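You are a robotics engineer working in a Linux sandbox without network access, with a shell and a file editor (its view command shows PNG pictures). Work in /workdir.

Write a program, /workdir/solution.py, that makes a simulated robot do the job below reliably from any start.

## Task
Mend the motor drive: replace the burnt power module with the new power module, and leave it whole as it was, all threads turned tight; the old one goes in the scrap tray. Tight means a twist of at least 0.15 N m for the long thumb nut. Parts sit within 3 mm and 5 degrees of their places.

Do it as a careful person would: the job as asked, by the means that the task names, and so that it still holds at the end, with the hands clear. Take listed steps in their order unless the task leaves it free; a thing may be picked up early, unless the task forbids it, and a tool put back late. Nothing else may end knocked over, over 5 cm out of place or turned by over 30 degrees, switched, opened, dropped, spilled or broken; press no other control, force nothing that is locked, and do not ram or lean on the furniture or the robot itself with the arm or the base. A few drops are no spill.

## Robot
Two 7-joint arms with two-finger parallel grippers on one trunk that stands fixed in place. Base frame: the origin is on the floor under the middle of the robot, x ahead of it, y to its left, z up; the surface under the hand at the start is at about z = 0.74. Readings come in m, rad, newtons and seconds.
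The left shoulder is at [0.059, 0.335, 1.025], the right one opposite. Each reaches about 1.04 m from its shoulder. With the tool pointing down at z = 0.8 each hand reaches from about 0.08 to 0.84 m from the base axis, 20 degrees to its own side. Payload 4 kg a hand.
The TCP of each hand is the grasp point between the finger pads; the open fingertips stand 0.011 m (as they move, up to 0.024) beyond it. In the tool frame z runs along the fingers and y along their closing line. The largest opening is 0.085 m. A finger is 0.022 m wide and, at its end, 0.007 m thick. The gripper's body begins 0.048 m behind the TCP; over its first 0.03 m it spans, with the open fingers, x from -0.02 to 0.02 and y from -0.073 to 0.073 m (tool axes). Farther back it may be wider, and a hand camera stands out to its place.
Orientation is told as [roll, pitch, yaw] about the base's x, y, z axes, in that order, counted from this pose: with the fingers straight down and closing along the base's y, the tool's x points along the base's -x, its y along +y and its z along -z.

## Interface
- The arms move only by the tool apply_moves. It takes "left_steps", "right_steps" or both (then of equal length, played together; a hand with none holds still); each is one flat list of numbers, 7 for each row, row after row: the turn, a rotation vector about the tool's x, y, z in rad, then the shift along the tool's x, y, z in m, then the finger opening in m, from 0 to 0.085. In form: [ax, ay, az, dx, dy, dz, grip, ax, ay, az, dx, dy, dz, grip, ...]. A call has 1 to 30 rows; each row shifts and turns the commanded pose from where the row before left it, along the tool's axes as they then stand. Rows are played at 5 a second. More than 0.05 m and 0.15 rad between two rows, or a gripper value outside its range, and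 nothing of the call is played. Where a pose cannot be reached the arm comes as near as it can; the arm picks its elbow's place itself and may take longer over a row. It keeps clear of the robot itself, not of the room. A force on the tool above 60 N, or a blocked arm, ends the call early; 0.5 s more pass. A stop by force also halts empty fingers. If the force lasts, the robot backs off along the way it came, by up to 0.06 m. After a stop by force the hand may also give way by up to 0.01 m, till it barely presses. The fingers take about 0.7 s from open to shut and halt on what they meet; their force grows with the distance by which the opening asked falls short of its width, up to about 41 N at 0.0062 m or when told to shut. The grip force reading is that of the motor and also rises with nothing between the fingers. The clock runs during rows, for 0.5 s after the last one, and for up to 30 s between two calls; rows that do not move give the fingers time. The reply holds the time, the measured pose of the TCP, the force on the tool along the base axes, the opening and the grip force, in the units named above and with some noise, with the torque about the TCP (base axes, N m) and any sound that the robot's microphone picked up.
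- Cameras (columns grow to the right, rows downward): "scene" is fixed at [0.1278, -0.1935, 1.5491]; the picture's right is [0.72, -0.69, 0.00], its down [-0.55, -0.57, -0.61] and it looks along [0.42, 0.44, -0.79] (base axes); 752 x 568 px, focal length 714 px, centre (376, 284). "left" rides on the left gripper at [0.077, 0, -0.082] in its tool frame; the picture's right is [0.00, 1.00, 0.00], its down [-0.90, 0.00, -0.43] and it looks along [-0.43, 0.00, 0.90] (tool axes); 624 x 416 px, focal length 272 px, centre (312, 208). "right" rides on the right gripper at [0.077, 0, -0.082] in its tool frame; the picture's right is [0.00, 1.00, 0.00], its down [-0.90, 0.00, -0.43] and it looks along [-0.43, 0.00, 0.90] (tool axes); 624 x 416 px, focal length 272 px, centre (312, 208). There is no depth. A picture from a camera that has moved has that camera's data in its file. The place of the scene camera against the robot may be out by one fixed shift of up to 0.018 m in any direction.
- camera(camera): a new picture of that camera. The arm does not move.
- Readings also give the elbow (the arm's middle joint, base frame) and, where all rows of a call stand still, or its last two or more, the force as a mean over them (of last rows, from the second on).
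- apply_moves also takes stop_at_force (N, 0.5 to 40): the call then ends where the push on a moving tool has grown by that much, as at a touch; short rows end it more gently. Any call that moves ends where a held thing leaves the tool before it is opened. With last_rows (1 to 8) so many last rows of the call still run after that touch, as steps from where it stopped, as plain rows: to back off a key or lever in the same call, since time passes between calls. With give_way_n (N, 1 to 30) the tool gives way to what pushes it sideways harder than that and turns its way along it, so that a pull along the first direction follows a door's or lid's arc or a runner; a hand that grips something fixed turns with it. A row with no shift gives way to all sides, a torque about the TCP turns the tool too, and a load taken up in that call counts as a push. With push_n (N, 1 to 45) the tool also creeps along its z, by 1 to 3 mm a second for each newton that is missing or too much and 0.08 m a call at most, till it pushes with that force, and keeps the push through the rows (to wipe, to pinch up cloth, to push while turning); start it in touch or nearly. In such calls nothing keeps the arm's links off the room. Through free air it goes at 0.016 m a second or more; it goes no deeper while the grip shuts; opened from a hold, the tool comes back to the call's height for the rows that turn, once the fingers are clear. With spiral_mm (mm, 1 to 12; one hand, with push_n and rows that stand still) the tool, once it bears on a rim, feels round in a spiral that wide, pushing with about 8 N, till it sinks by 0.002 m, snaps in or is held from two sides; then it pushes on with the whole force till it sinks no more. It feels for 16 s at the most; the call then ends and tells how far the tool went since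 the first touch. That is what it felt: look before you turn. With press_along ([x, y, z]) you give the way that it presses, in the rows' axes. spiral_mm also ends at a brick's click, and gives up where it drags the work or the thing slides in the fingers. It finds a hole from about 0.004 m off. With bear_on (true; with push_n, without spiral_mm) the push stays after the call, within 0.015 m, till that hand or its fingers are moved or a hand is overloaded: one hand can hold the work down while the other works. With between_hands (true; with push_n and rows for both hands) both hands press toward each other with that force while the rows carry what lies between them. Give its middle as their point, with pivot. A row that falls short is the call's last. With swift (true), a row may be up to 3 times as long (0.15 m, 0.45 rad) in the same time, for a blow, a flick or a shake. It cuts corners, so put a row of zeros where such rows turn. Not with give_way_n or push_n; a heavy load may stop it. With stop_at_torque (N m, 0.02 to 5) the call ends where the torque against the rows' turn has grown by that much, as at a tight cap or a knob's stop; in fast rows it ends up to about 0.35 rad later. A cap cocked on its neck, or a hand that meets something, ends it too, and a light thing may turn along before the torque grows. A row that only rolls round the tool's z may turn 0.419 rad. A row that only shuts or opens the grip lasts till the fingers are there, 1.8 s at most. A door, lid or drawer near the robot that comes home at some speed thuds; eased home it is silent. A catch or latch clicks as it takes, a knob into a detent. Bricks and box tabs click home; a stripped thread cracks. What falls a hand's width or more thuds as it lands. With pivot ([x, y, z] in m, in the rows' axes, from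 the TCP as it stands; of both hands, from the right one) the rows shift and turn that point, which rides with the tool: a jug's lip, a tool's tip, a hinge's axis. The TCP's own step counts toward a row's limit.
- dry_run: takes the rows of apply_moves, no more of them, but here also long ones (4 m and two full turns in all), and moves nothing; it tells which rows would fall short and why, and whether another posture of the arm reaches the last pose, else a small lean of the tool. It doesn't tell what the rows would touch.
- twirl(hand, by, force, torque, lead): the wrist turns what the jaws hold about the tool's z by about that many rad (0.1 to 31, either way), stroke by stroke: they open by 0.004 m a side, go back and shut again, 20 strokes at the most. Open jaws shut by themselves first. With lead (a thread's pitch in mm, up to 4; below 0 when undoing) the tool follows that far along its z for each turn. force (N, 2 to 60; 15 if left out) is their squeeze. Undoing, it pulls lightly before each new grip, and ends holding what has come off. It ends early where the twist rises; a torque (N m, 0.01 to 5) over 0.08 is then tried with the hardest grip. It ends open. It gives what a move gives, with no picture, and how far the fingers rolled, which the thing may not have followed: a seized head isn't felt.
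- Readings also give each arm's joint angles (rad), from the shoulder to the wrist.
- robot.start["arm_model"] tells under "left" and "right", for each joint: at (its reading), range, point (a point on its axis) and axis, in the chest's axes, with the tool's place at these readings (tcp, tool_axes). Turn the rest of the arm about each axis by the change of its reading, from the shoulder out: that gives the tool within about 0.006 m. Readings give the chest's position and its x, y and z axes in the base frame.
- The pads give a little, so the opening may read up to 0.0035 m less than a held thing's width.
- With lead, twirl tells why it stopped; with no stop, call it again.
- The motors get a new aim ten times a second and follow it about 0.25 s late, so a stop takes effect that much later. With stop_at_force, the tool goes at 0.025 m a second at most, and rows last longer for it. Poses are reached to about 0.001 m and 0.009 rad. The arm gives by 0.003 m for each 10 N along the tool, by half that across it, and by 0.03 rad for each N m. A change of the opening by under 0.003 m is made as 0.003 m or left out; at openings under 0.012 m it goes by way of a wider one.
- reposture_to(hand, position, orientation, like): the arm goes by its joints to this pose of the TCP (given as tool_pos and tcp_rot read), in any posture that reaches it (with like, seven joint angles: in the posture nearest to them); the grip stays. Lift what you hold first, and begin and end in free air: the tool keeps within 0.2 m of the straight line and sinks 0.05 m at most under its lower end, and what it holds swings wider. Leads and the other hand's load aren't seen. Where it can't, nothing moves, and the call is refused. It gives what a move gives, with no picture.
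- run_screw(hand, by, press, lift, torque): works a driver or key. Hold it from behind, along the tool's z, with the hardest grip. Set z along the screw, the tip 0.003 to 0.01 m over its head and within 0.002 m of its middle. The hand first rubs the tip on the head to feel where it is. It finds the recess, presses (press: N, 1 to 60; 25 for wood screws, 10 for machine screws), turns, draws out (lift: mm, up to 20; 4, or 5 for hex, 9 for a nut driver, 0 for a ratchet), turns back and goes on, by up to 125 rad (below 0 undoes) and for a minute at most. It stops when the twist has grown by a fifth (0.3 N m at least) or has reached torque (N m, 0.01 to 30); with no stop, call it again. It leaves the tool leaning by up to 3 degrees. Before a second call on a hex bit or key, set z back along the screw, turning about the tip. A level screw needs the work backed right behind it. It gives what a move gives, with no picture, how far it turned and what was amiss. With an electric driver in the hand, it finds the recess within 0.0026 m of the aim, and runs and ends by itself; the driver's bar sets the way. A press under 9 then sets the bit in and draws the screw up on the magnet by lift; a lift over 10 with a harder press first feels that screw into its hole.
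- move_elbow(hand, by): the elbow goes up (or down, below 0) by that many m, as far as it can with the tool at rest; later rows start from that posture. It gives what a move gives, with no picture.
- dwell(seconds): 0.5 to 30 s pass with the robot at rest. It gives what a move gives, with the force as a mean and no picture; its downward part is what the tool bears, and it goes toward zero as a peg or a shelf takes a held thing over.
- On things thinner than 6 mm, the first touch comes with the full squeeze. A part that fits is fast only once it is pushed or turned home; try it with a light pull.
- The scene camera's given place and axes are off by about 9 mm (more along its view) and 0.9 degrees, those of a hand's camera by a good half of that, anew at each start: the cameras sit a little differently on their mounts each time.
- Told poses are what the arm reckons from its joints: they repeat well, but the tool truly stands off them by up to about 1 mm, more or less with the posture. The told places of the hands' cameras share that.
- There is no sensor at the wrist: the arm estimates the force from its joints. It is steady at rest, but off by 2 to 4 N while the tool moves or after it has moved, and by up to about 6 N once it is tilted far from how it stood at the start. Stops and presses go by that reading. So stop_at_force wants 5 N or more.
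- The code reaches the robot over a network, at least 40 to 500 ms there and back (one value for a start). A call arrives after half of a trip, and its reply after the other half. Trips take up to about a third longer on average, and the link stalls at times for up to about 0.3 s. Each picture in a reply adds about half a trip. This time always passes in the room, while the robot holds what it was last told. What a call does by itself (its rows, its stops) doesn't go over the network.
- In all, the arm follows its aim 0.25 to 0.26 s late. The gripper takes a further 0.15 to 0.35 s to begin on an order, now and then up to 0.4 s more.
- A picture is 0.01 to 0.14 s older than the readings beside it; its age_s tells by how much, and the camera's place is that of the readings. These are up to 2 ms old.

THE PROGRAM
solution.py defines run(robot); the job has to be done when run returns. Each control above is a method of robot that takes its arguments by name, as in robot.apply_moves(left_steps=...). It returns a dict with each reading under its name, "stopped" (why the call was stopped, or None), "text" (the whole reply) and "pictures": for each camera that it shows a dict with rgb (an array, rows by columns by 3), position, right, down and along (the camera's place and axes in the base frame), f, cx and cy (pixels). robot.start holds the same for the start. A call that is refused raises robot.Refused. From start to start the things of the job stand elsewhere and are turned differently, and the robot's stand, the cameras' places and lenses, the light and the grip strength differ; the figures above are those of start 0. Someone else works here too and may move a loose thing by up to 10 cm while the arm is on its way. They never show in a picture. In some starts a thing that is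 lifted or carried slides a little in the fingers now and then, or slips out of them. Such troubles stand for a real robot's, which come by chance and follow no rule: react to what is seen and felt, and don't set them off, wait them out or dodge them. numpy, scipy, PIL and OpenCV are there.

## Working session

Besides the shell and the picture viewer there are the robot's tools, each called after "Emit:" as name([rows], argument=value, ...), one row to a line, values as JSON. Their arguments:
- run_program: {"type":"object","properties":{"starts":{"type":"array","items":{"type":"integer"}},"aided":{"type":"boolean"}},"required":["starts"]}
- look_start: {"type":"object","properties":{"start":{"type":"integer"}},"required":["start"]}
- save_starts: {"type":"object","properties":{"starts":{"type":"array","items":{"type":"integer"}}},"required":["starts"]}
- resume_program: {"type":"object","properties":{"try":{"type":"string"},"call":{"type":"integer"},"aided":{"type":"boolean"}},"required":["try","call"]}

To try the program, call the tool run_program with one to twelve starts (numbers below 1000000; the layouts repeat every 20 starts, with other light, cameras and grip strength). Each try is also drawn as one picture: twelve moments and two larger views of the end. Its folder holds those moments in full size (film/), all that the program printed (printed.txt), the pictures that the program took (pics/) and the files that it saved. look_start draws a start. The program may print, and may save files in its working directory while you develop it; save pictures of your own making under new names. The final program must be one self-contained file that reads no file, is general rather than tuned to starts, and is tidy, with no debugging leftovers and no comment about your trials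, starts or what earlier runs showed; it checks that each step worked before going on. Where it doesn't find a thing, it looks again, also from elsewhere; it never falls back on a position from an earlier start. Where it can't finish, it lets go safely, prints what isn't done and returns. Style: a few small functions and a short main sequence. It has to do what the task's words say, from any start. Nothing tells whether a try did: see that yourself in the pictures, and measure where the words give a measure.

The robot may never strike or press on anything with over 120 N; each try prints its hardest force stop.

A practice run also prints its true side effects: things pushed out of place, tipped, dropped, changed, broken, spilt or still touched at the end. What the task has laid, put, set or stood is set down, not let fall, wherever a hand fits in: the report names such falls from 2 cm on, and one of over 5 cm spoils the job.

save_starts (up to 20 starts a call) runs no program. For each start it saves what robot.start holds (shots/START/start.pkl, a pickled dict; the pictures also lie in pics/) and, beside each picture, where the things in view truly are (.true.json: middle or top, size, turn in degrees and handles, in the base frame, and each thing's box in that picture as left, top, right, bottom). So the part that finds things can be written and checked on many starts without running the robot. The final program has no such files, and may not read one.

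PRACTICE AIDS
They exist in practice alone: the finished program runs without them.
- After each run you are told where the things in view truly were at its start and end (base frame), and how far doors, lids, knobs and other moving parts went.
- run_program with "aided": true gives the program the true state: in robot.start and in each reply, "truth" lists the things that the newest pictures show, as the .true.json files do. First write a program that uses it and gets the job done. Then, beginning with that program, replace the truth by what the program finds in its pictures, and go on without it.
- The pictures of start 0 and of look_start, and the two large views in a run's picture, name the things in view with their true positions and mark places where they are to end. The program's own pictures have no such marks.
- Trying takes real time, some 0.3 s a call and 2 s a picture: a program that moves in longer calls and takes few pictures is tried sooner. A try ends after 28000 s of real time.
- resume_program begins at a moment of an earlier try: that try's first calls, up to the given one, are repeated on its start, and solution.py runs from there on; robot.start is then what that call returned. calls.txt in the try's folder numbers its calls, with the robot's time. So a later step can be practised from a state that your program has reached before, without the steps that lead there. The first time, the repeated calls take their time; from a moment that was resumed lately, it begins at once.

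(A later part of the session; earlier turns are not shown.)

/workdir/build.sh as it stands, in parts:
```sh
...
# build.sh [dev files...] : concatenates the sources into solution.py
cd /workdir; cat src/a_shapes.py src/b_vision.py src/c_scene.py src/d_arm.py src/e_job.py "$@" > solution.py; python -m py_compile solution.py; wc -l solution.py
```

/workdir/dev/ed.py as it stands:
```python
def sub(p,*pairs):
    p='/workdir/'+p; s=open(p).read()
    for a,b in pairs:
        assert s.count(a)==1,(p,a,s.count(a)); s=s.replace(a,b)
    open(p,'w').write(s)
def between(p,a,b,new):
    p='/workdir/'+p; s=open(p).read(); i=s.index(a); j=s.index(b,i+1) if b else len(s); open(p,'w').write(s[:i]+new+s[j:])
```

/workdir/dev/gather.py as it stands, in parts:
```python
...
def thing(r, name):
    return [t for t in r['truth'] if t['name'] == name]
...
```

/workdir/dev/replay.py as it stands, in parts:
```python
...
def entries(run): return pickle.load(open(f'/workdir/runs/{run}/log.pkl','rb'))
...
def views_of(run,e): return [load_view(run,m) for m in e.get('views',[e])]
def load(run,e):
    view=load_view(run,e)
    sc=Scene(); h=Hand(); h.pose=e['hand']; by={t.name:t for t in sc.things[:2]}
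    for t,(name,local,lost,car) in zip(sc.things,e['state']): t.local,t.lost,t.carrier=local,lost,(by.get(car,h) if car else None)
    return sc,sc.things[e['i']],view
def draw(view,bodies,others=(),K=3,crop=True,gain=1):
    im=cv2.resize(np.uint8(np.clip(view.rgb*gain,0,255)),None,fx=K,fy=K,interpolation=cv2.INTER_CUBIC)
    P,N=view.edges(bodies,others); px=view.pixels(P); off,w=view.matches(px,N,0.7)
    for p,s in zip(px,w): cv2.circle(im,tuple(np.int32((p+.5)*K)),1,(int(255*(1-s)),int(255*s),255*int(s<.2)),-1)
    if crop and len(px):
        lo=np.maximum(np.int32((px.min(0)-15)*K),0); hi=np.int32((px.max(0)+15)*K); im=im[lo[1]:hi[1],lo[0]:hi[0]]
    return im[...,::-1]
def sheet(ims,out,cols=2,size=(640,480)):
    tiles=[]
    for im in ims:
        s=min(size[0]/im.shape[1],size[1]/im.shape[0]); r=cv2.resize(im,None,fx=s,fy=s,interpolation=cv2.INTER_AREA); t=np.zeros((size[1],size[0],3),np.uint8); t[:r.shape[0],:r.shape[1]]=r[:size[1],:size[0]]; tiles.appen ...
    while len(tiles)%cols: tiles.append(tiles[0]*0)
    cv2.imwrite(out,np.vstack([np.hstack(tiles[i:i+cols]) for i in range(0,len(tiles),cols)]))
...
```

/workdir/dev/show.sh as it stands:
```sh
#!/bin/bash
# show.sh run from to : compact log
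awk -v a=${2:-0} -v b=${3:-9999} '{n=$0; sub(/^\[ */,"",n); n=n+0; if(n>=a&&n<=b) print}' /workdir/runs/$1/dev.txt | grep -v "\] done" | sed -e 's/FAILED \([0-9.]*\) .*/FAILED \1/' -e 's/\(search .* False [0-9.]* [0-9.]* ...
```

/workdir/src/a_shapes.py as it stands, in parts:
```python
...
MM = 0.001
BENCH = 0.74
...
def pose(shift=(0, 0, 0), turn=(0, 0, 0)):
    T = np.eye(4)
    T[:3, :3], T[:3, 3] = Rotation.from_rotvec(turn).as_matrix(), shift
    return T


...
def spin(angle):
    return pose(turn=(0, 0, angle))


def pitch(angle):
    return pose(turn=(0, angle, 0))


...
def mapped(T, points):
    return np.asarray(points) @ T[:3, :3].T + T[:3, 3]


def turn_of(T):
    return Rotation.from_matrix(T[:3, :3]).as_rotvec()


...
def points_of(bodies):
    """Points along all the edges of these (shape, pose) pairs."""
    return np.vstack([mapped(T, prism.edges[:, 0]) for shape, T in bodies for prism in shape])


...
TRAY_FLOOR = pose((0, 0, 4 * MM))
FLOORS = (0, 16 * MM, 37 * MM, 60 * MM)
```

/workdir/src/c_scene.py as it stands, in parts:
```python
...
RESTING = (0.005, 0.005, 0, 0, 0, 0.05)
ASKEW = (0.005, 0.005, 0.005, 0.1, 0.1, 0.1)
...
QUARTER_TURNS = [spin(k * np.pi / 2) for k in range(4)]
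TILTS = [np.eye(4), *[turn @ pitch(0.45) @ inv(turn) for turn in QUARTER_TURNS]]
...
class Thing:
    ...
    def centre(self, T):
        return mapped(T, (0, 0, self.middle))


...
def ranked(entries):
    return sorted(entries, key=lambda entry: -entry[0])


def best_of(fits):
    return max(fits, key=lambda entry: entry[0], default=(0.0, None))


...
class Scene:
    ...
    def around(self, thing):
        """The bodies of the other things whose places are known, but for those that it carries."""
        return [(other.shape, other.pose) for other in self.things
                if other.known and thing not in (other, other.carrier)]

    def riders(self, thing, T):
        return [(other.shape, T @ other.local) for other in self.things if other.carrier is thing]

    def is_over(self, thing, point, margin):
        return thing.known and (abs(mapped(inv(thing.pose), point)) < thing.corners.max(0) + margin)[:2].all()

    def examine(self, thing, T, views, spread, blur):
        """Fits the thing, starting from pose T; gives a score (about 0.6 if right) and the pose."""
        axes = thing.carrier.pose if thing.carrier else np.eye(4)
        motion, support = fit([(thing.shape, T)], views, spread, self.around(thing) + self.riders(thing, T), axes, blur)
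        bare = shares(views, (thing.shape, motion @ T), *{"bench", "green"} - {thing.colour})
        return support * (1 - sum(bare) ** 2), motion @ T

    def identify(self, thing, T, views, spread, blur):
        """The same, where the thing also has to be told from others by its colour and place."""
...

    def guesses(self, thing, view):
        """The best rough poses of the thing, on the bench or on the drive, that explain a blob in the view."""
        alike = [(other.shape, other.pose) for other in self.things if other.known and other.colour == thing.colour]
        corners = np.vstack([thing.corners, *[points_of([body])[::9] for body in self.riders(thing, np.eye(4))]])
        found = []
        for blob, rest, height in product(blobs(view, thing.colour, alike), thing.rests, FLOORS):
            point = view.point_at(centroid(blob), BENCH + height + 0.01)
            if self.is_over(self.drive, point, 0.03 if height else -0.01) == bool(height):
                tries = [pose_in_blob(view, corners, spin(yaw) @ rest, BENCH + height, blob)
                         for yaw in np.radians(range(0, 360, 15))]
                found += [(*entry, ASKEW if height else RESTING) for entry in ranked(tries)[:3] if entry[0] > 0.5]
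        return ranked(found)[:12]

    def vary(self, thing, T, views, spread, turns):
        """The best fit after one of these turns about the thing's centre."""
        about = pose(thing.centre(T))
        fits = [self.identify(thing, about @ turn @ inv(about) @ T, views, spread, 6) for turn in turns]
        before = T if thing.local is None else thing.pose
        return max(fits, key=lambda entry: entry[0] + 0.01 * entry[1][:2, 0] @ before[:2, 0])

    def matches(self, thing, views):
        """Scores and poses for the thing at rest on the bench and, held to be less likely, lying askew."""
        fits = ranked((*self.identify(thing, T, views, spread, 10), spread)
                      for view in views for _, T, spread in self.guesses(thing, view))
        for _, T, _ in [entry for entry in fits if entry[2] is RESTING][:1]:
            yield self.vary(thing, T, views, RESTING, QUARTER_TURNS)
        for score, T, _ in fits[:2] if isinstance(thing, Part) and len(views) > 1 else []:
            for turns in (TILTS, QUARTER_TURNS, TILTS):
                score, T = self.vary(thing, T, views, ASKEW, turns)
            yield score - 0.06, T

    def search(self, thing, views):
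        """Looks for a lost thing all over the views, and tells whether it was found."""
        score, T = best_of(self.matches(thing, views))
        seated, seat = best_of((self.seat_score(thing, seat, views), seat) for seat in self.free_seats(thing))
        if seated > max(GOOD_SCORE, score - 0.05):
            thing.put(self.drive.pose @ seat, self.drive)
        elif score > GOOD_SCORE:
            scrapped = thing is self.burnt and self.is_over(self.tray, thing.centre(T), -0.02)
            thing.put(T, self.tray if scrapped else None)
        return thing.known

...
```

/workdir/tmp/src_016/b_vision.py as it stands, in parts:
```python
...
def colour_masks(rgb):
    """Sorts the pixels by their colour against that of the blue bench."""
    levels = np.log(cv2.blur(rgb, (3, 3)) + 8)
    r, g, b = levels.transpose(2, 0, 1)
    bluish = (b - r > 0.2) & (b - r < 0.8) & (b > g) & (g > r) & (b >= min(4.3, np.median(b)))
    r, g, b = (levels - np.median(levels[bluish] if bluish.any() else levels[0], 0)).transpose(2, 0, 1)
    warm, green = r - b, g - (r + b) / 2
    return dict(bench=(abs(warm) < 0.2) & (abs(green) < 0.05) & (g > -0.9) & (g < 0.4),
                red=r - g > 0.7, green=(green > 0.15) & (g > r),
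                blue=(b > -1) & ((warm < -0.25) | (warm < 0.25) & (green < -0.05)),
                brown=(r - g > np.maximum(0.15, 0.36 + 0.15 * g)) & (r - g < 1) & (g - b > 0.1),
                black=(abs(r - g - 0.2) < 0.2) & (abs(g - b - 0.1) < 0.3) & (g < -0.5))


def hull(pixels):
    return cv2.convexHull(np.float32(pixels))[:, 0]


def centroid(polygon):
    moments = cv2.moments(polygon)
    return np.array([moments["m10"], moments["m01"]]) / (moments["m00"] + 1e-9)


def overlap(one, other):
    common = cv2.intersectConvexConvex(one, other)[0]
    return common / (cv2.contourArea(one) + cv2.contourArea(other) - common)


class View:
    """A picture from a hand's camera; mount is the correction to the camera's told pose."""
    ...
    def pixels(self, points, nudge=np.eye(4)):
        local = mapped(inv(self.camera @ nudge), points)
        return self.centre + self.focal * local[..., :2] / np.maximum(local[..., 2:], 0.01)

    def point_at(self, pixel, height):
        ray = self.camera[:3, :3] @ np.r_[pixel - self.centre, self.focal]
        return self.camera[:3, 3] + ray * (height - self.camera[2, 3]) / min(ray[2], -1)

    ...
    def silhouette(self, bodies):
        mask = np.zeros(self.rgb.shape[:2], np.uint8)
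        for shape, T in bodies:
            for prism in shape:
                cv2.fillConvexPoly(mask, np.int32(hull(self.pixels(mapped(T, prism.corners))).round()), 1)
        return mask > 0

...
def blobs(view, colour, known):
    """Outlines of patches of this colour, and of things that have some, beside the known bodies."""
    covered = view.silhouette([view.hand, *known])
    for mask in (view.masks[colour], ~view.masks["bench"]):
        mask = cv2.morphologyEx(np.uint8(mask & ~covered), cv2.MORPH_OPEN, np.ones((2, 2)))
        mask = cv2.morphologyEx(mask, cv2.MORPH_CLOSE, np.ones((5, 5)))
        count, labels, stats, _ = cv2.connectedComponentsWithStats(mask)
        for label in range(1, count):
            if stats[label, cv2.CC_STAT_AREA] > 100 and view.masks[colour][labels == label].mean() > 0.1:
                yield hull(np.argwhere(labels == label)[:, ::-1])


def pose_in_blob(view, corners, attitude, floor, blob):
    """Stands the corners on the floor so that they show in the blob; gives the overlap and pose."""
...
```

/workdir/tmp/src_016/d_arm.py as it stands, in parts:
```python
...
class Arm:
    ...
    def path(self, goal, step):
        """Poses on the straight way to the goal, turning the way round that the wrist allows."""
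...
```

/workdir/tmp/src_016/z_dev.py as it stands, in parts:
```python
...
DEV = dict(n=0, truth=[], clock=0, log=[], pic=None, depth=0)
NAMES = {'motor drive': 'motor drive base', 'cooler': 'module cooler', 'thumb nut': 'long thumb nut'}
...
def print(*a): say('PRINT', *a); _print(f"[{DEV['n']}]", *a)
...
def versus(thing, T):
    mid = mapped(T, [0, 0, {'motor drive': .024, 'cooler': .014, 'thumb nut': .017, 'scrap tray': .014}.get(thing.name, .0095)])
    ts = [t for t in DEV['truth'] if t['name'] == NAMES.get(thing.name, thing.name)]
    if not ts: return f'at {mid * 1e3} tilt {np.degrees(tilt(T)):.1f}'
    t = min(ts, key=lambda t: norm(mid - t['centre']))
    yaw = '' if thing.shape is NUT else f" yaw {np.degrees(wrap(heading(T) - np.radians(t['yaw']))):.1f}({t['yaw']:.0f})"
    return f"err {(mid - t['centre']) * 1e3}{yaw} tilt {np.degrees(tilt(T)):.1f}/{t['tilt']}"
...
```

View /workdir/tmp/r.png

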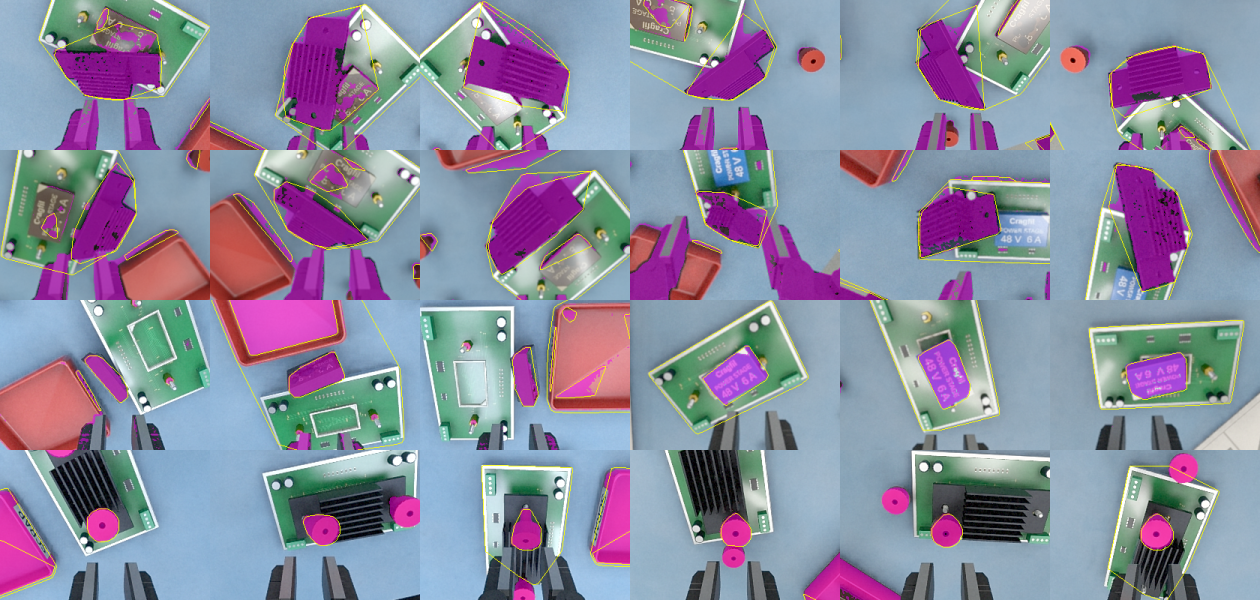

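```bash
cd /workdir/dev; export OMP_NUM_THREADS=1; cat > t14.py <<'E'
from replay import *
View.meta=None
out={}
for spec in '016_start40:139:4 016_start43:243:4 016_start58:119:4 016_start56:223:4 016_start51:258:4 016_start47:178:4 016_start51:236:4'.split():
    run,n,i=spec.split(':'); e=[e for e in entries(run) if e['n']==int(n) and e['i']==int(i) and e['kind']=='search'][0]; sc,t,v=load(run,e); vs=views_of(run,e)
    tr=[x for x in e['truth'] if x['name']==NAMES.get(t.name,t.name)][0]; S.DEV['truth']=[tr]
    fits=[]
    for a in np.radians(range(0,360,30)) if tr['tilt'] else [0]:
        R=spin(np.radians(tr['yaw']))@spin(a)@pitch(np.radians(tr['tilt']))@spin(-a)
        R=spin(np.radians(tr['yaw'])-np.arctan2(R[1,0],R[0,0]))@R
        T=pose(tr['centre'])@R@pose((0,0,-.014)); fits.append(sc.identify(t,T,vs,ASKEW,10))
    s,T=best_of(fits); s,T=sc.identify(t,T,vs,ASKEW,4); out[spec]=T
    print(spec,round(s,2),versus(t,T),'axes z',T[2,:3]*100,[round(f[0],2) for f in fits])
    for v in vs:
        lv=np.log(cv2.blur(v.rgb,(3,3))+8); g=lv[...,1]-np.median(lv[v.masks['bench']][:,1]); m=v.silhouette([(t.shape,T)])&~v.silhouette([v.hand]); ring=(cv2.dilate(np.uint8(m),np.ones((25,25)))>0)&~(cv2.dilate(np.uint8(m),np.ones((5,5)))>0)&v.masks['black']&~v.silhouette([v.hand])
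        print('    in',np.round(np.percentile(g[m],(10,50,90,97)),2).tolist(),'ring',ring.sum(),np.round(np.percentile(g[ring],(10,30,50,90)),2).tolist() if ring.any() else '')
pickle.dump(out,open('/workdir/tmp/true_poses.pkl','wb'))
E
python t14.py
```

```text
016_start40:139:4 0.53 err [ 1.  -0.1 -0.3] yaw 6.8(-42) tilt 28.0/29 axes z [-25.9 -39.2  88.3] [np.float64(0.17), np.float64(0.51), np.float64(0.52), np.float64(0.49), np.float64(0.46), np.float64(0.11), np.float64(0.14), np.float64(0.18), np.float64(0.16), np.float64(0.13), np.float64(0.11), np.float64(0.13)]
    in [-2.41, -2.01, -1.62, -0.88] ring 290 [-0.97, -0.77, -0.68, -0.53]
    in [-2.64, -1.8, -1.48, -0.9] ring 621 [-1.31, -1.15, -0.86, -0.52]
    in [-2.72, -1.79, -1.51, -0.79] ring 629 [-1.05, -0.95, -0.88, -0.58]
016_start43:243:4 0.54 err [0.5 0.1 0.3] yaw 0.3(0) tilt 46.3/45 axes z [  0.2 -72.3  69.1] [np.float64(0.07), np.float64(0.24), np.float64(0.5), np.float64(0.54), np.float64(0.52), np.float64(0.48), np.float64(0.06), np.float64(0.06), np.float64(0.06), np.float64(0.14), np.float64(0.08), np.float64(0.07)]
    in [-1.88, -1.73, -1.49, -0.99] ring 422 [-1.14, -0.98, -0.87, -0.56]
    in [-2.17, -1.87, -1.54, -0.94] ring 366 [-1.06, -0.88, -0.72, -0.53]
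    in [-2.7, -1.95, -1.43, -0.8] ring 151 [-0.74, -0.65, -0.61, -0.53]
016_start58:119:4 0.44 err [-0.8  0.4 -1.3] yaw 0.5(-160) tilt 40.3/39 axes z [ 0.1 64.6 76.3] [np.float64(0.09), np.float64(0.08), np.float64(0.1), np.float64(0.16), np.float64(0.14), np.float64(0.16), np.float64(0.13), np.float64(0.25), np.float64(0.39), np.float64(0.44), np.float64(0.42), np.float64(0.27)]
    in [-2.27, -2.03, -1.63, -0.98] ring 152 [-0.99, -0.79, -0.66, -0.52]
    in [-2.14, -1.94, -1.58, -1.04] ring 227 [-1.43, -0.86, -0.67, -0.52]
    in [-2.62, -2.13, -1.6, -0.95] ring 986 [-0.75, -0.68, -0.61, -0.52]
016_start56:223:4 0.42 err [-0.2  0.2 -0.3] yaw -14.8(-31) tilt 45.6/45 axes z [ 28.8 -65.4  69.9] [np.float64(0.08), np.float64(0.14), np.float64(0.35), np.float64(0.41), np.float64(0.41), np.float64(0.39), np.float64(0.08), np.float64(0.08), np.float64(0.17), np.float64(0.17), np.float64(0.12), np.float64(0.09)]
    in [-2.41, -1.95, -1.43, -0.81] ring 123 [-0.95, -0.8, -0.68, -0.53]
    in [-2.62, -2.18, -1.32, -0.78] ring 149 [-1.23, -0.8, -0.67, -0.52]
    in [-2.48, -1.99, -1.57, -0.76] ring 131 [-0.72, -0.67, -0.62, -0.53]
016_start51:258:4 0.55 err [-0.1 -0.3 -0.7] yaw -0.7(-79) tilt 18.2/18 axes z [-31.2  -0.3  95. ] [np.float64(0.55), np.float64(0.53), np.float64(0.5), np.float64(0.45), np.float64(0.47), np.float64(0.19), np.float64(0.47), np.float64(0.41), np.float64(0.38), np.float64(0.48), np.float64(0.51), np.float64(0.54)]
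    in [-2.05, -1.06, -0.81, -0.65] ring 33 [-0.78, -0.62, -0.6, -0.53]
    in [-2.79, -1.61, -1.14, -0.75] ring 98 [-0.99, -0.89, -0.82, -0.56]
    in [-2.77, -1.58, -1.1, -0.69] ring 66 [-0.61, -0.57, -0.54, -0.51]
016_start47:178:4 0.57 err [-0.4  0.8  0.1] yaw 0.1(-29) tilt 1.1/0 axes z [  0.1  -2.  100. ] [np.float64(0.57)]
    in [-2.65, -1.6, -1.06, -0.68] ring 0 
    in [-2.52, -1.17, -0.97, -0.72] ring 76 [-0.6, -0.55, -0.52, -0.5]
    in [-2.69, -1.29, -0.98, -0.7] ring 0 
016_start51:236:4 0.61 err [ 0.2 -0.4 -1.2] yaw -0.9(-64) tilt 0.3/0 axes z [  0.5  -0.4 100. ] [np.float64(0.61)]
    in [-2.55, -1.07, -0.7, -0.59] ring 1 [-0.57, -0.57, -0.57, -0.57]
    in [-2.55, -1.27, -0.93, -0.76] ring 13 [-0.66, -0.59, -0.57, -0.5]
    in [-1.68, -1.19, -0.92, -0.66] ring 12 [-0.58, -0.57, -0.56, -0.51]
```

```bash
cd /workdir; python - <<'E'
import sys; sys.path.insert(0,'dev')
from ed import *
sub('src/b_vision.py',
('''                red=r - g > 0.7, green=''','''                dark=g < -1.1, red=r - g > 0.7, green='''),
('''    covered = view.silhouette([view.hand, *known])
    for mask in (view.masks[colour], ~view.masks["bench"]):''','''    covered, own = view.silhouette([view.hand, *known]), view.masks[colour]
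    for mask in (own, own & view.masks["dark"], ~view.masks["bench"]):'''),
('''and view.masks[colour][labels == label].mean() > 0.1''','''and own[labels == label].mean() > 0.1'''))
between('src/c_scene.py','    def guesses(','    def vary(','''    def guesses(self, thing, views, spread):
        """Rough poses of the thing, on the bench or askew on the drive, that explain blobs in the views."""
        def agreement(T):
            return sum(max([0, *[overlap(hull(view.pixels(mapped(T, corners))), blob) for blob in patches]])
                       for view, patches in seen)

        alike = [(other.shape, other.pose) for other in self.things if other.known and other.colour == thing.colour]
        seen = [(view, list(blobs(view, thing.colour, alike))) for view in views]
        corners = np.vstack([thing.corners, *[points_of([body])[::9] for body in self.riders(thing, np.eye(4))]])
        tilts, floors = (TILTS, FLOORS) if spread is ASKEW else (TILTS[:1], FLOORS[:1])
        found = []
        for view, patches in seen:
            for blob, floor in product(patches, floors):
                point = view.point_at(centroid(blob), floor + 0.01)
                near = norm(point - view.hand[1][:3, 3]) < 0.4
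                if near and self.is_over(self.drive, point, 0.03 if spread is ASKEW else -0.01) == (spread is ASKEW):
                    tries = [pose_in_blob(view, corners, spin(yaw) @ lean @ rest, floor, blob)
                             for lean, rest, yaw in product(tilts, thing.rests, np.radians(range(0, 360, 15)))]
                    found += [(agreement(T), T) for share, T in ranked(tries)[:15] if share > 0.5]
        return [T for _, T in ranked(found)[:15]]

''')
between('src/c_scene.py','    def matches(self, thing','    def search(','''    def matches(self, thing, views):
        """Scores and poses for the thing at rest on the bench and, held to be less likely, lying askew."""
        fits = [self.identify(thing, T, views, RESTING, 10) for T in self.guesses(thing, views, RESTING)]
        if fits:
            yield self.vary(thing, best_of(fits)[1], views, RESTING, QUARTER_TURNS)
        if isinstance(thing, Part) and len(views) > 1:
            fits += [self.identify(thing, T, views, ASKEW, 10) for T in self.guesses(thing, views, ASKEW)]
            for score, T in ranked(fits)[:2]:
                for turns in (TILTS, QUARTER_TURNS, TILTS):
                    score, T = self.vary(thing, T, views, ASKEW, turns)
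                yield score - 0.06, T

''')
sub('src/a_shapes.py',('FLOORS = (0, 16 * MM, 37 * MM, 60 * MM)','FLOORS = BENCH + np.array([0, 16, 37, 60]) * MM'))
E
./build.sh src/z_dev.py; cd dev; export OMP_NUM_THREADS=1; time python bench.py "name=='cooler'"
```

```text
1216 solution.py
ok    016_40:139:4 cooler d0.02 h0.89 t29 z0.776 s0.53 21s err [ 1.  -0.1 -0.3] yaw 6.8(-42) tilt 28.0/29 
ok    016_43:243:4 cooler d0.02 h0.89 t45 z0.765 s0.54 31s err [0.6 0.1 0.4] yaw -179.7(0) tilt 46.3/45 
ok    016_47:178:4 cooler d0.05 h0.89 t0 z0.754 s0.57 11s err [-0.4  0.7  0. ] yaw 0.0(-29) tilt 0.0/0 
ok    016_51:236:4 cooler d0.04 h0.89 t0 z0.754 s0.61 11s err [ 0.3 -0.3  0. ] yaw -0.9(-64) tilt 0.0/0 
ok    016_51:258:4 cooler d0.0 h0.89 t18 z0.771 s0.56 28s err [-0.1 -0.3 -0.7] yaw -0.7(-79) tilt 18.2/18 
ok    016_51:288:4 cooler d0.0 h0.89 t0 z0.754 s0.63 11s err [0.5 0.2 0. ] yaw 0.1(-149) tilt 0.0/0 
MISS  016_56:223:4 cooler d0.07 h0.89 t45 z0.78 s0.41 27s  
MISS  016_56:229:4 cooler d0.12 h1.0 t45 z0.78 s0.32 28s  
ok    016_56:235:4 cooler d0.16 h1.0 t45 z0.78 s0.51 27s err [ 1.4 -1.2 -1.4] yaw 164.5(-31) tilt 46.6/45 
MISS  016_56:241:4 cooler d0.01 h0.89 t45 z0.78 s0.33 27s  
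MISS  016_56:247:4 cooler d0.12 h1.0 t45 z0.78 s0.27 28s  
ok    016_56:253:4 cooler d0.16 h1.0 t45 z0.78 s0.46 27s err [ 1.9 -0.1 -1.5] yaw 163.9(-31) tilt 47.5/45 
MISS  016_56:259:4 cooler d0.01 h0.89 t45 z0.78 s0.32 27s  
MISS  016_56:265:4 cooler d0.24 h1.0 t45 z0.78 s0.19 22s  
MISS  016_56:272:4 cooler d0.27 h1.0 t45 z0.78 s0.28 17s  
MISS  016_56:279:4 cooler d0.25 h0.89 t45 z0.78 s0.40 10s  
ok    016_58:119:4 cooler d0.03 h0.89 t39 z0.765 s0.44 28s err [-0.8  0.4 -1.3] yaw 0.6(-160) tilt 40.2/39 
MISS  016_58:125:4 cooler d0.17 h1.0 t39 z0.765 s0.21 24s  
MISS  016_58:131:4 cooler d0.1 h1.0 t39 z0.765 s0.39 19s  
ok    016_58:137:4 cooler d0.01 h0.89 t39 z0.765 s0.46 23s err [-0.7  0.2 -0.5] yaw 0.5(-160) tilt 41.1/39 
real	4m0.895s
user	7m34.909s
sys	0m0.876s
```

```bash
cd /workdir/dev; export OMP_NUM_THREADS=1; cat > t15.py <<'E'
from replay import *
View.meta=None
TP=pickle.load(open('/workdir/tmp/true_poses.pkl','rb')); ims=[]
for spec,ref in (('016_start56:241:4','016_start56:223:4'),('016_start56:223:4',)*2,('016_start58:125:4','016_start58:119:4')):
    run,n,i=spec.split(':'); e=[e for e in entries(run) if e['n']==int(n) and e['i']==int(i) and e['kind']=='search'][0]; sc,t,v=load(run,e); vs=views_of(run,e)
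    s,T=sc.identify(t,TP[ref],vs,ASKEW,3); print(spec,s,[round(sc.examine(t,T,[v],RESTING,2)[0],2) for v in vs])
    def off(A): return (round(1e3*norm(t.centre(A)-t.centre(T))),round(np.degrees(min(norm(turn_of(inv(A)@T)),norm(turn_of(inv(A)@T@spin(np.pi)))))))
    print([off(A) for A in sc.guesses(t,vs,ASKEW)])
    ims+=[draw(v,[(t.shape,T)],sc.around(t),gain=2) for v in vs]
sheet(ims,'/workdir/tmp/r.png',cols=3,size=(420,300))
E
python t15.py
```

```text
016_start56:241:4 0.4283560523508127 [np.float64(0.39), np.float64(0.47), np.float64(0.42)]
[(5, 46), (5, 46), (5, 46), (5, 46), (9, 25), (9, 25), (6, 46), (6, 46), (14, 135), (14, 135), (14, 135), (14, 135), (8, 25), (8, 25), (15, 135)]
016_start56:223:4 0.4182791300530223 [np.float64(0.37), np.float64(0.43), np.float64(0.43)]
[(4, 44), (4, 44), (5, 44), (5, 44), (4, 44), (4, 44), (14, 137), (14, 137), (15, 137), (15, 137), (6, 24), (6, 24), (6, 44), (6, 44), (15, 137)]
016_start58:125:4 0.3552492954912507 [np.float64(0.32), np.float64(0.35), np.float64(0.4)]
[(2, 14), (2, 14), (2, 14), (2, 14), (5, 52), (5, 52), (5, 52), (5, 52), (9, 26), (9, 26), (3, 16), (3, 16), (33, 60), (33, 60), (99, 111)]
```

View /workdir/tmp/r.png

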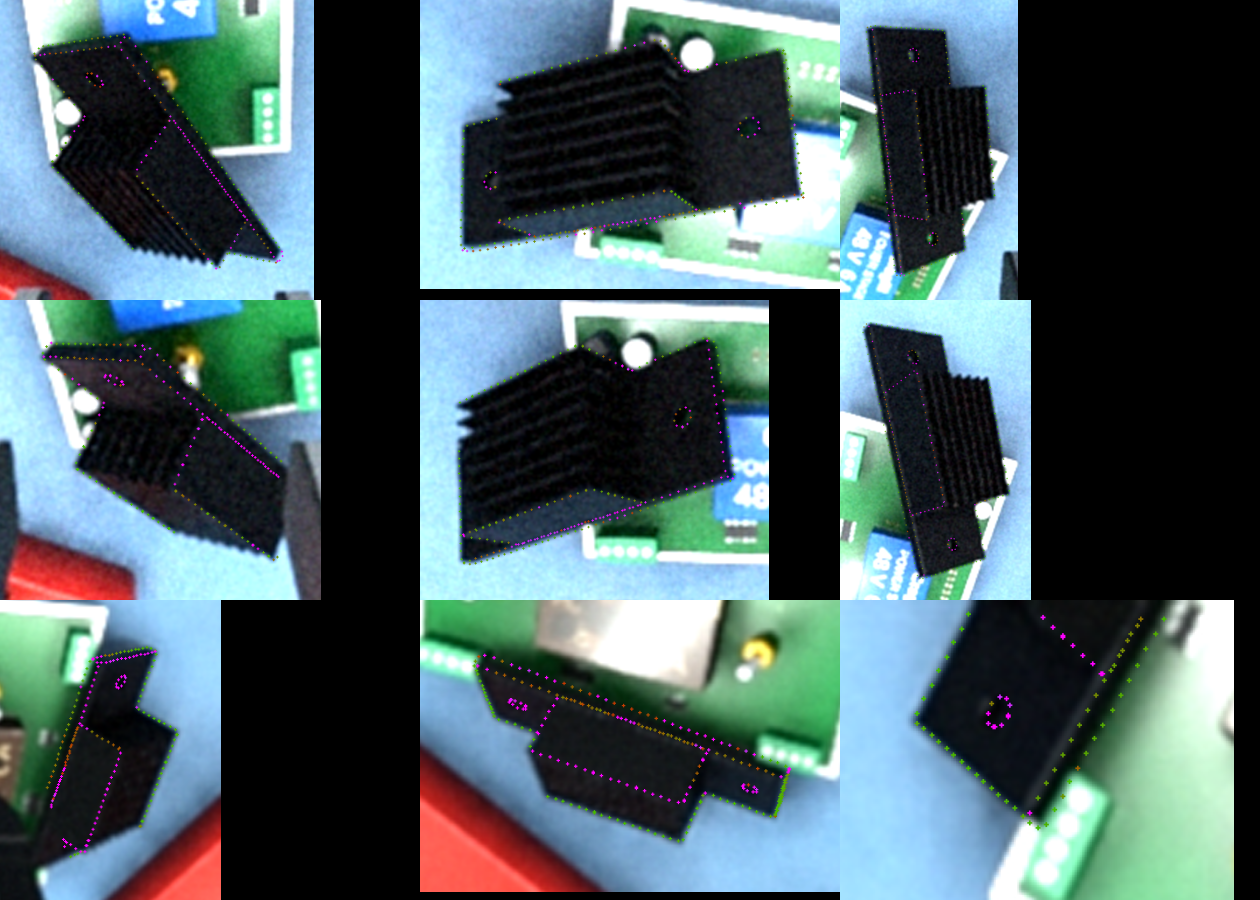

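```bash
cd /workdir; for r in runs/015_start2[1-9] runs/015_start3* runs/016_start*; do case $r in *start45) continue;; esac; grep -H "follow .* FAILED" $r/dev.txt | sed -e 's/FAILED \([0-9.]*\) .*/FAILED \1/' -e 's/  */ /g' -e 's/runs.//;s/.dev.txt//'; done; grep -h "held \[" runs/015_start2[1-9]/dev.txt runs/015_start3*/dev.txt runs/016_start*/dev.txt | awk '{for(i=1;i<=NF;i++) if($i=="follow"){n=$(i+1)} ; for(i=1;i<=NF;i++) if($i=="err"){s=$(i-1)}; c[n]++; if(s<0.4) l[n]++; t[n]+=s} END{for(n in c) print n,c[n],l[n],t[n]/c[n]}'; cat dev/t13.py | head -40
```

```text
015_start29:[223 917.7] follow thumb nut FAILED 0.00
015_start32:[127 620.5] follow burnt power module FAILED 0.00
015_start33:[134 650.5] follow new power module FAILED 0.02
016_start41:[356 1178.7] follow thumb nut FAILED 0.17
016_start44:[145 650.6] follow new power module FAILED 0.00
016_start47:[171 667.0] follow cooler FAILED 0.00
016_start50:[274 872.3] follow thumb nut FAILED 0.14
016_start51:[303 993.6] follow cooler FAILED 0.24
016_start51:[305 995.1] follow cooler FAILED 0.32
016_start51:[307 996.7] follow cooler FAILED 0.34
016_start56:[214 764.0] follow cooler FAILED 0.19
016_start59:[ 62 322.8] follow thumb nut FAILED 0.16
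cooler 146 6 0.555205
new 80  0.560875
thumb 353 9 0.513768
burnt 66  0.540606
from replay import *
def fake_worker(sc):
    w=Worker.__new__(Worker); w.scene=sc; w.arms=[]
    for side,g in(('right',-1),('left',1)):
        a=Arm.__new__(Arm); a.side,a.sign,a.shoulder,a.load=side,g,np.array([.06,.335*g]),None; w.arms.append(a)
    w.arm=w.arms[0]; sc.bare=(GRID[...,0]>.25)&(GRID[...,0]<.75)&(abs(GRID[...,1])<.3); return w
if __name__=='__main__':
  for spec in sys.argv[1:]:
    run,n=spec.split(':'); e=[e for e in entries(run) if e['n']==int(n) and e['kind']=='search'][0]; sc,t,v=load(run,e); sc.search(t,v); w=fake_worker(sc)
    print(spec,t.name,t.pose[:3,3].round(3).tolist(),np.degrees([tilt(t.pose),t.facing()]))
    seen=set()
    for arm,grasp,goal in w.ways_aside(t):
        k=(arm.side,round(tilt(t.pose@grasp),1),round(heading(t.pose@grasp),1))
        if k in seen: continue
        seen.add(k); hs=[t.pose@grasp,goal@grasp]; print('  ',k,[(round(arm.wrist_at(h),2),round(arm.strain(h),2),sc.has_room(t,h,t.width(grasp)+.02)) for h in hs])
        if len(seen)>2: break
```

```bash
cd /workdir; dev/show.sh 016_start50 270 300 170 | grep -v "f drv"; echo; dev/show.sh 016_start59 58 64 200; echo; dev/show.sh 016_start56 210 216 200; echo; dev/show.sh 016_start41 345 358 200;  grep "\] done" runs/016_start41/dev.txt | cut -c1-60 | awk '{k=$0; sub(/^\[[^]]*\]/,"",k); if(k!=p) print; p=k}'; grep "\] done" runs/016_start43/dev.txt | cut -c1-60 | awk '{k=$0; sub(/^\[[^]]*\]/,"",k); if(k!=p) print; p=k}'
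```

```text
[270 866.9] f thumb nut 0.53 err [-0.3 0. -0.3] tilt 0.1/1 held [ 0.9 0.2 -44.4] lean -0.2
[271 869.7] DROP thumb nut share 0.66 rel [24.8 7.6 71.9]
[274 872.3] f thumb nut FAILED 0.14
[276 874.4] f thumb nut 0.48 err [ 0.3 0.1 -0.8] tilt 0.3/1 held [ 0.8 0.3 -55.3] lean -0.2
[278 876.2] f thumb nut 0.48 err [ 0.2 0.4 -0.7] tilt 0.2/0 held [ 1.1 0.3 -55.7] lean -0.2
[280 877.9] f thumb nut 0.47 err [ 0.2 0.5 -0.8] tilt 0.2/0 held [ 1.1 0.3 -55.7] lean -0.2
[282 879.8] f thumb nut 0.49 err [ 0.1 0.1 -0.7] tilt 0.3/1 held [ 1.1 0.3 -55.6] lean -0.2
[284 884.2] am left [0.4833, 0.2033, 0.8389] [0.004, 0.005, 2.492] F [0.1, -0.6, -1.1] w 0.0248 q [ 0.2 0.6 -0.1 1.8 0.1 0.7 0.3] stopped in row 10 (left hand): force as 
[285 884.2] f thumb nut 0.45 err [ 0.3 -0. -0.5] tilt 0.2/0 held [ 1.1 0.3 -55.7] lean -0.2
[288 887.0] seat thumb nut 0.55 (0.55) err [ 0.5 0.1 -0.2] tilt 0.0/0
[288 887.0] STEP run_down ['thumb nut']
[297 959.3] twirl left 16.0, 15.0, 0.2} [0.4815, 0.2044, 0.8282] [0.01, -0.004, -0.824] F [-1.6, -0.9, -1.4] w 0.0372 q [-0.3 0.8 -1. 1.8 0.9 1. 2.9] fingers rolled: 14.8
[300 1032.1] twirl left 16.0, 15.0, 0.2} [0.482, 0.2038, 0.8267] [0.002, -0.016, -0.827] F [0.7, -0.3, -1.1] w 0.0352 q [-0.3 0.9 -1. 1.8 0.9 1. 2.9] fingers rolled: 15.7

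[ 58 316.8] f thumb nut 0.53 err [-0.3 0.5 -0.5] tilt 0.4/0 held [ 0.2 -0.1 -45.4] lean 0.0
[ 60 321.2] f thumb nut 0.55 err [ 0.4 0.5 -0.7] tilt 0.1/0 held [ 0.4 -0.2 -45.7] lean 0.0
[ 62 322.8] f thumb nut FAILED 0.16
[ 63 324.1] am left [0.4608, -0.0802, 0.8003] [-0.002, 0.0, -2.383] F [-0.5, 1.0, 0.7] w 0.0 q [ 1.1 0.9 0.6 1.4 -0.5 1. -1.2] stopped in row 1 (left hand): the held thing left the tool; the commanded
[ 63 324.1] PRINT Trying again: the thumb nut slipped out of the fingers.
[ 63 324.1] STEP recover []

[210 756.4] f cooler 0.57 err [-0.2 0.7 0.2] yaw 0.6(-28) tilt 0.1/0 held [ 0.5 0.3 -26.8] lean 0.0
[211 760.9] DROP cooler share 0.83 rel [-59.2 20.5 59.3]
[214 764.0] f cooler FAILED 0.19
[215 765.6] am right [0.4564, -0.0842, 0.8263] [-0.005, -0.004, 2.137] F [-0.8, -0.3, 1.5] w 0.0319 q [ 0.7 0.6 0.2 1.8 -0.2 0.8 -1.4] stopped in row 4 (right hand): the held thing left the tool; the 
[215 765.6] PRINT Trying again: the cooler slipped out of the fingers.
[215 765.6] STEP recover []

[345 1030.8] f drv 0.63 err [ 0.8 0.6 -0. ] yaw 0.6(-142) tilt 0.0/0
[347 1095.0] twirl right 16.0, 15.0, 0.2} [0.6083, -0.1083, 0.8272] [0.006, -0.012, 0.37] F [-0.2, -1.5, -0.4] w 0.0352 q [ 0.7 0.9 0.7 1.3 -0.6 1.1 -2.7] fingers rolled: 16.005 / strokes: 6
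[348 1095.0] f drv 0.55 err [ 0.4 0. -0. ] yaw 0.1(-142) tilt 0.0/0
[350 1168.4] twirl right 16.0, 15.0, 0.2} [0.6073, -0.1087, 0.8285] [0.007, -0.005, 0.356] F [-2.3, -2.1, -1.1] w 0.0352 q [ 0.7 0.9 0.7 1.3 -0.6 1.1 -2.8] fingers rolled: 15.708 / strokes: 6
[352 1169.6] f drv 0.59 err [ 0.3 0. -0. ] yaw -0.0(-142) tilt 0.0/0
[352 1169.6] seat thumb nut 0.53 (0.53) err [ 0.7 0.9 -0.2] tilt 0.0/0
[352 1169.6] STEP install ['thumb nut', 'drv']
[356 1178.7] f thumb nut FAILED 0.17
[356 1178.7] PRINT Trying again: the thumb nut is not where it was.
[356 1178.7] STEP recover []
[  2   20.0] done motor dr [0.643, -0.081, 0.764] y-142 t0 |
[ 96  598.9] done motor dr [0.642, -0.082, 0.764] y-142 t0 |
[352 1169.6] done motor dr [0.642, -0.081, 0.764] y-142 t0 |
[436 1452.8] done motor dr [0.642, -0.082, 0.764] y-142 t0 |
[493 1580.0] done motor dr [0.64, -0.08, 0.764] y-146 t0 | n
[  2   19.7] done motor dr [0.478, 0.075, 0.764] y-62 t0 | n
[ 88  396.2] done motor dr [0.477, 0.075, 0.764] y-61 t0 | n
[138  671.4] done motor dr [0.477, 0.074, 0.764] y-62 t0 | n
[168  736.8] done motor dr [0.476, 0.065, 0.764] y-54 t0 | n
```

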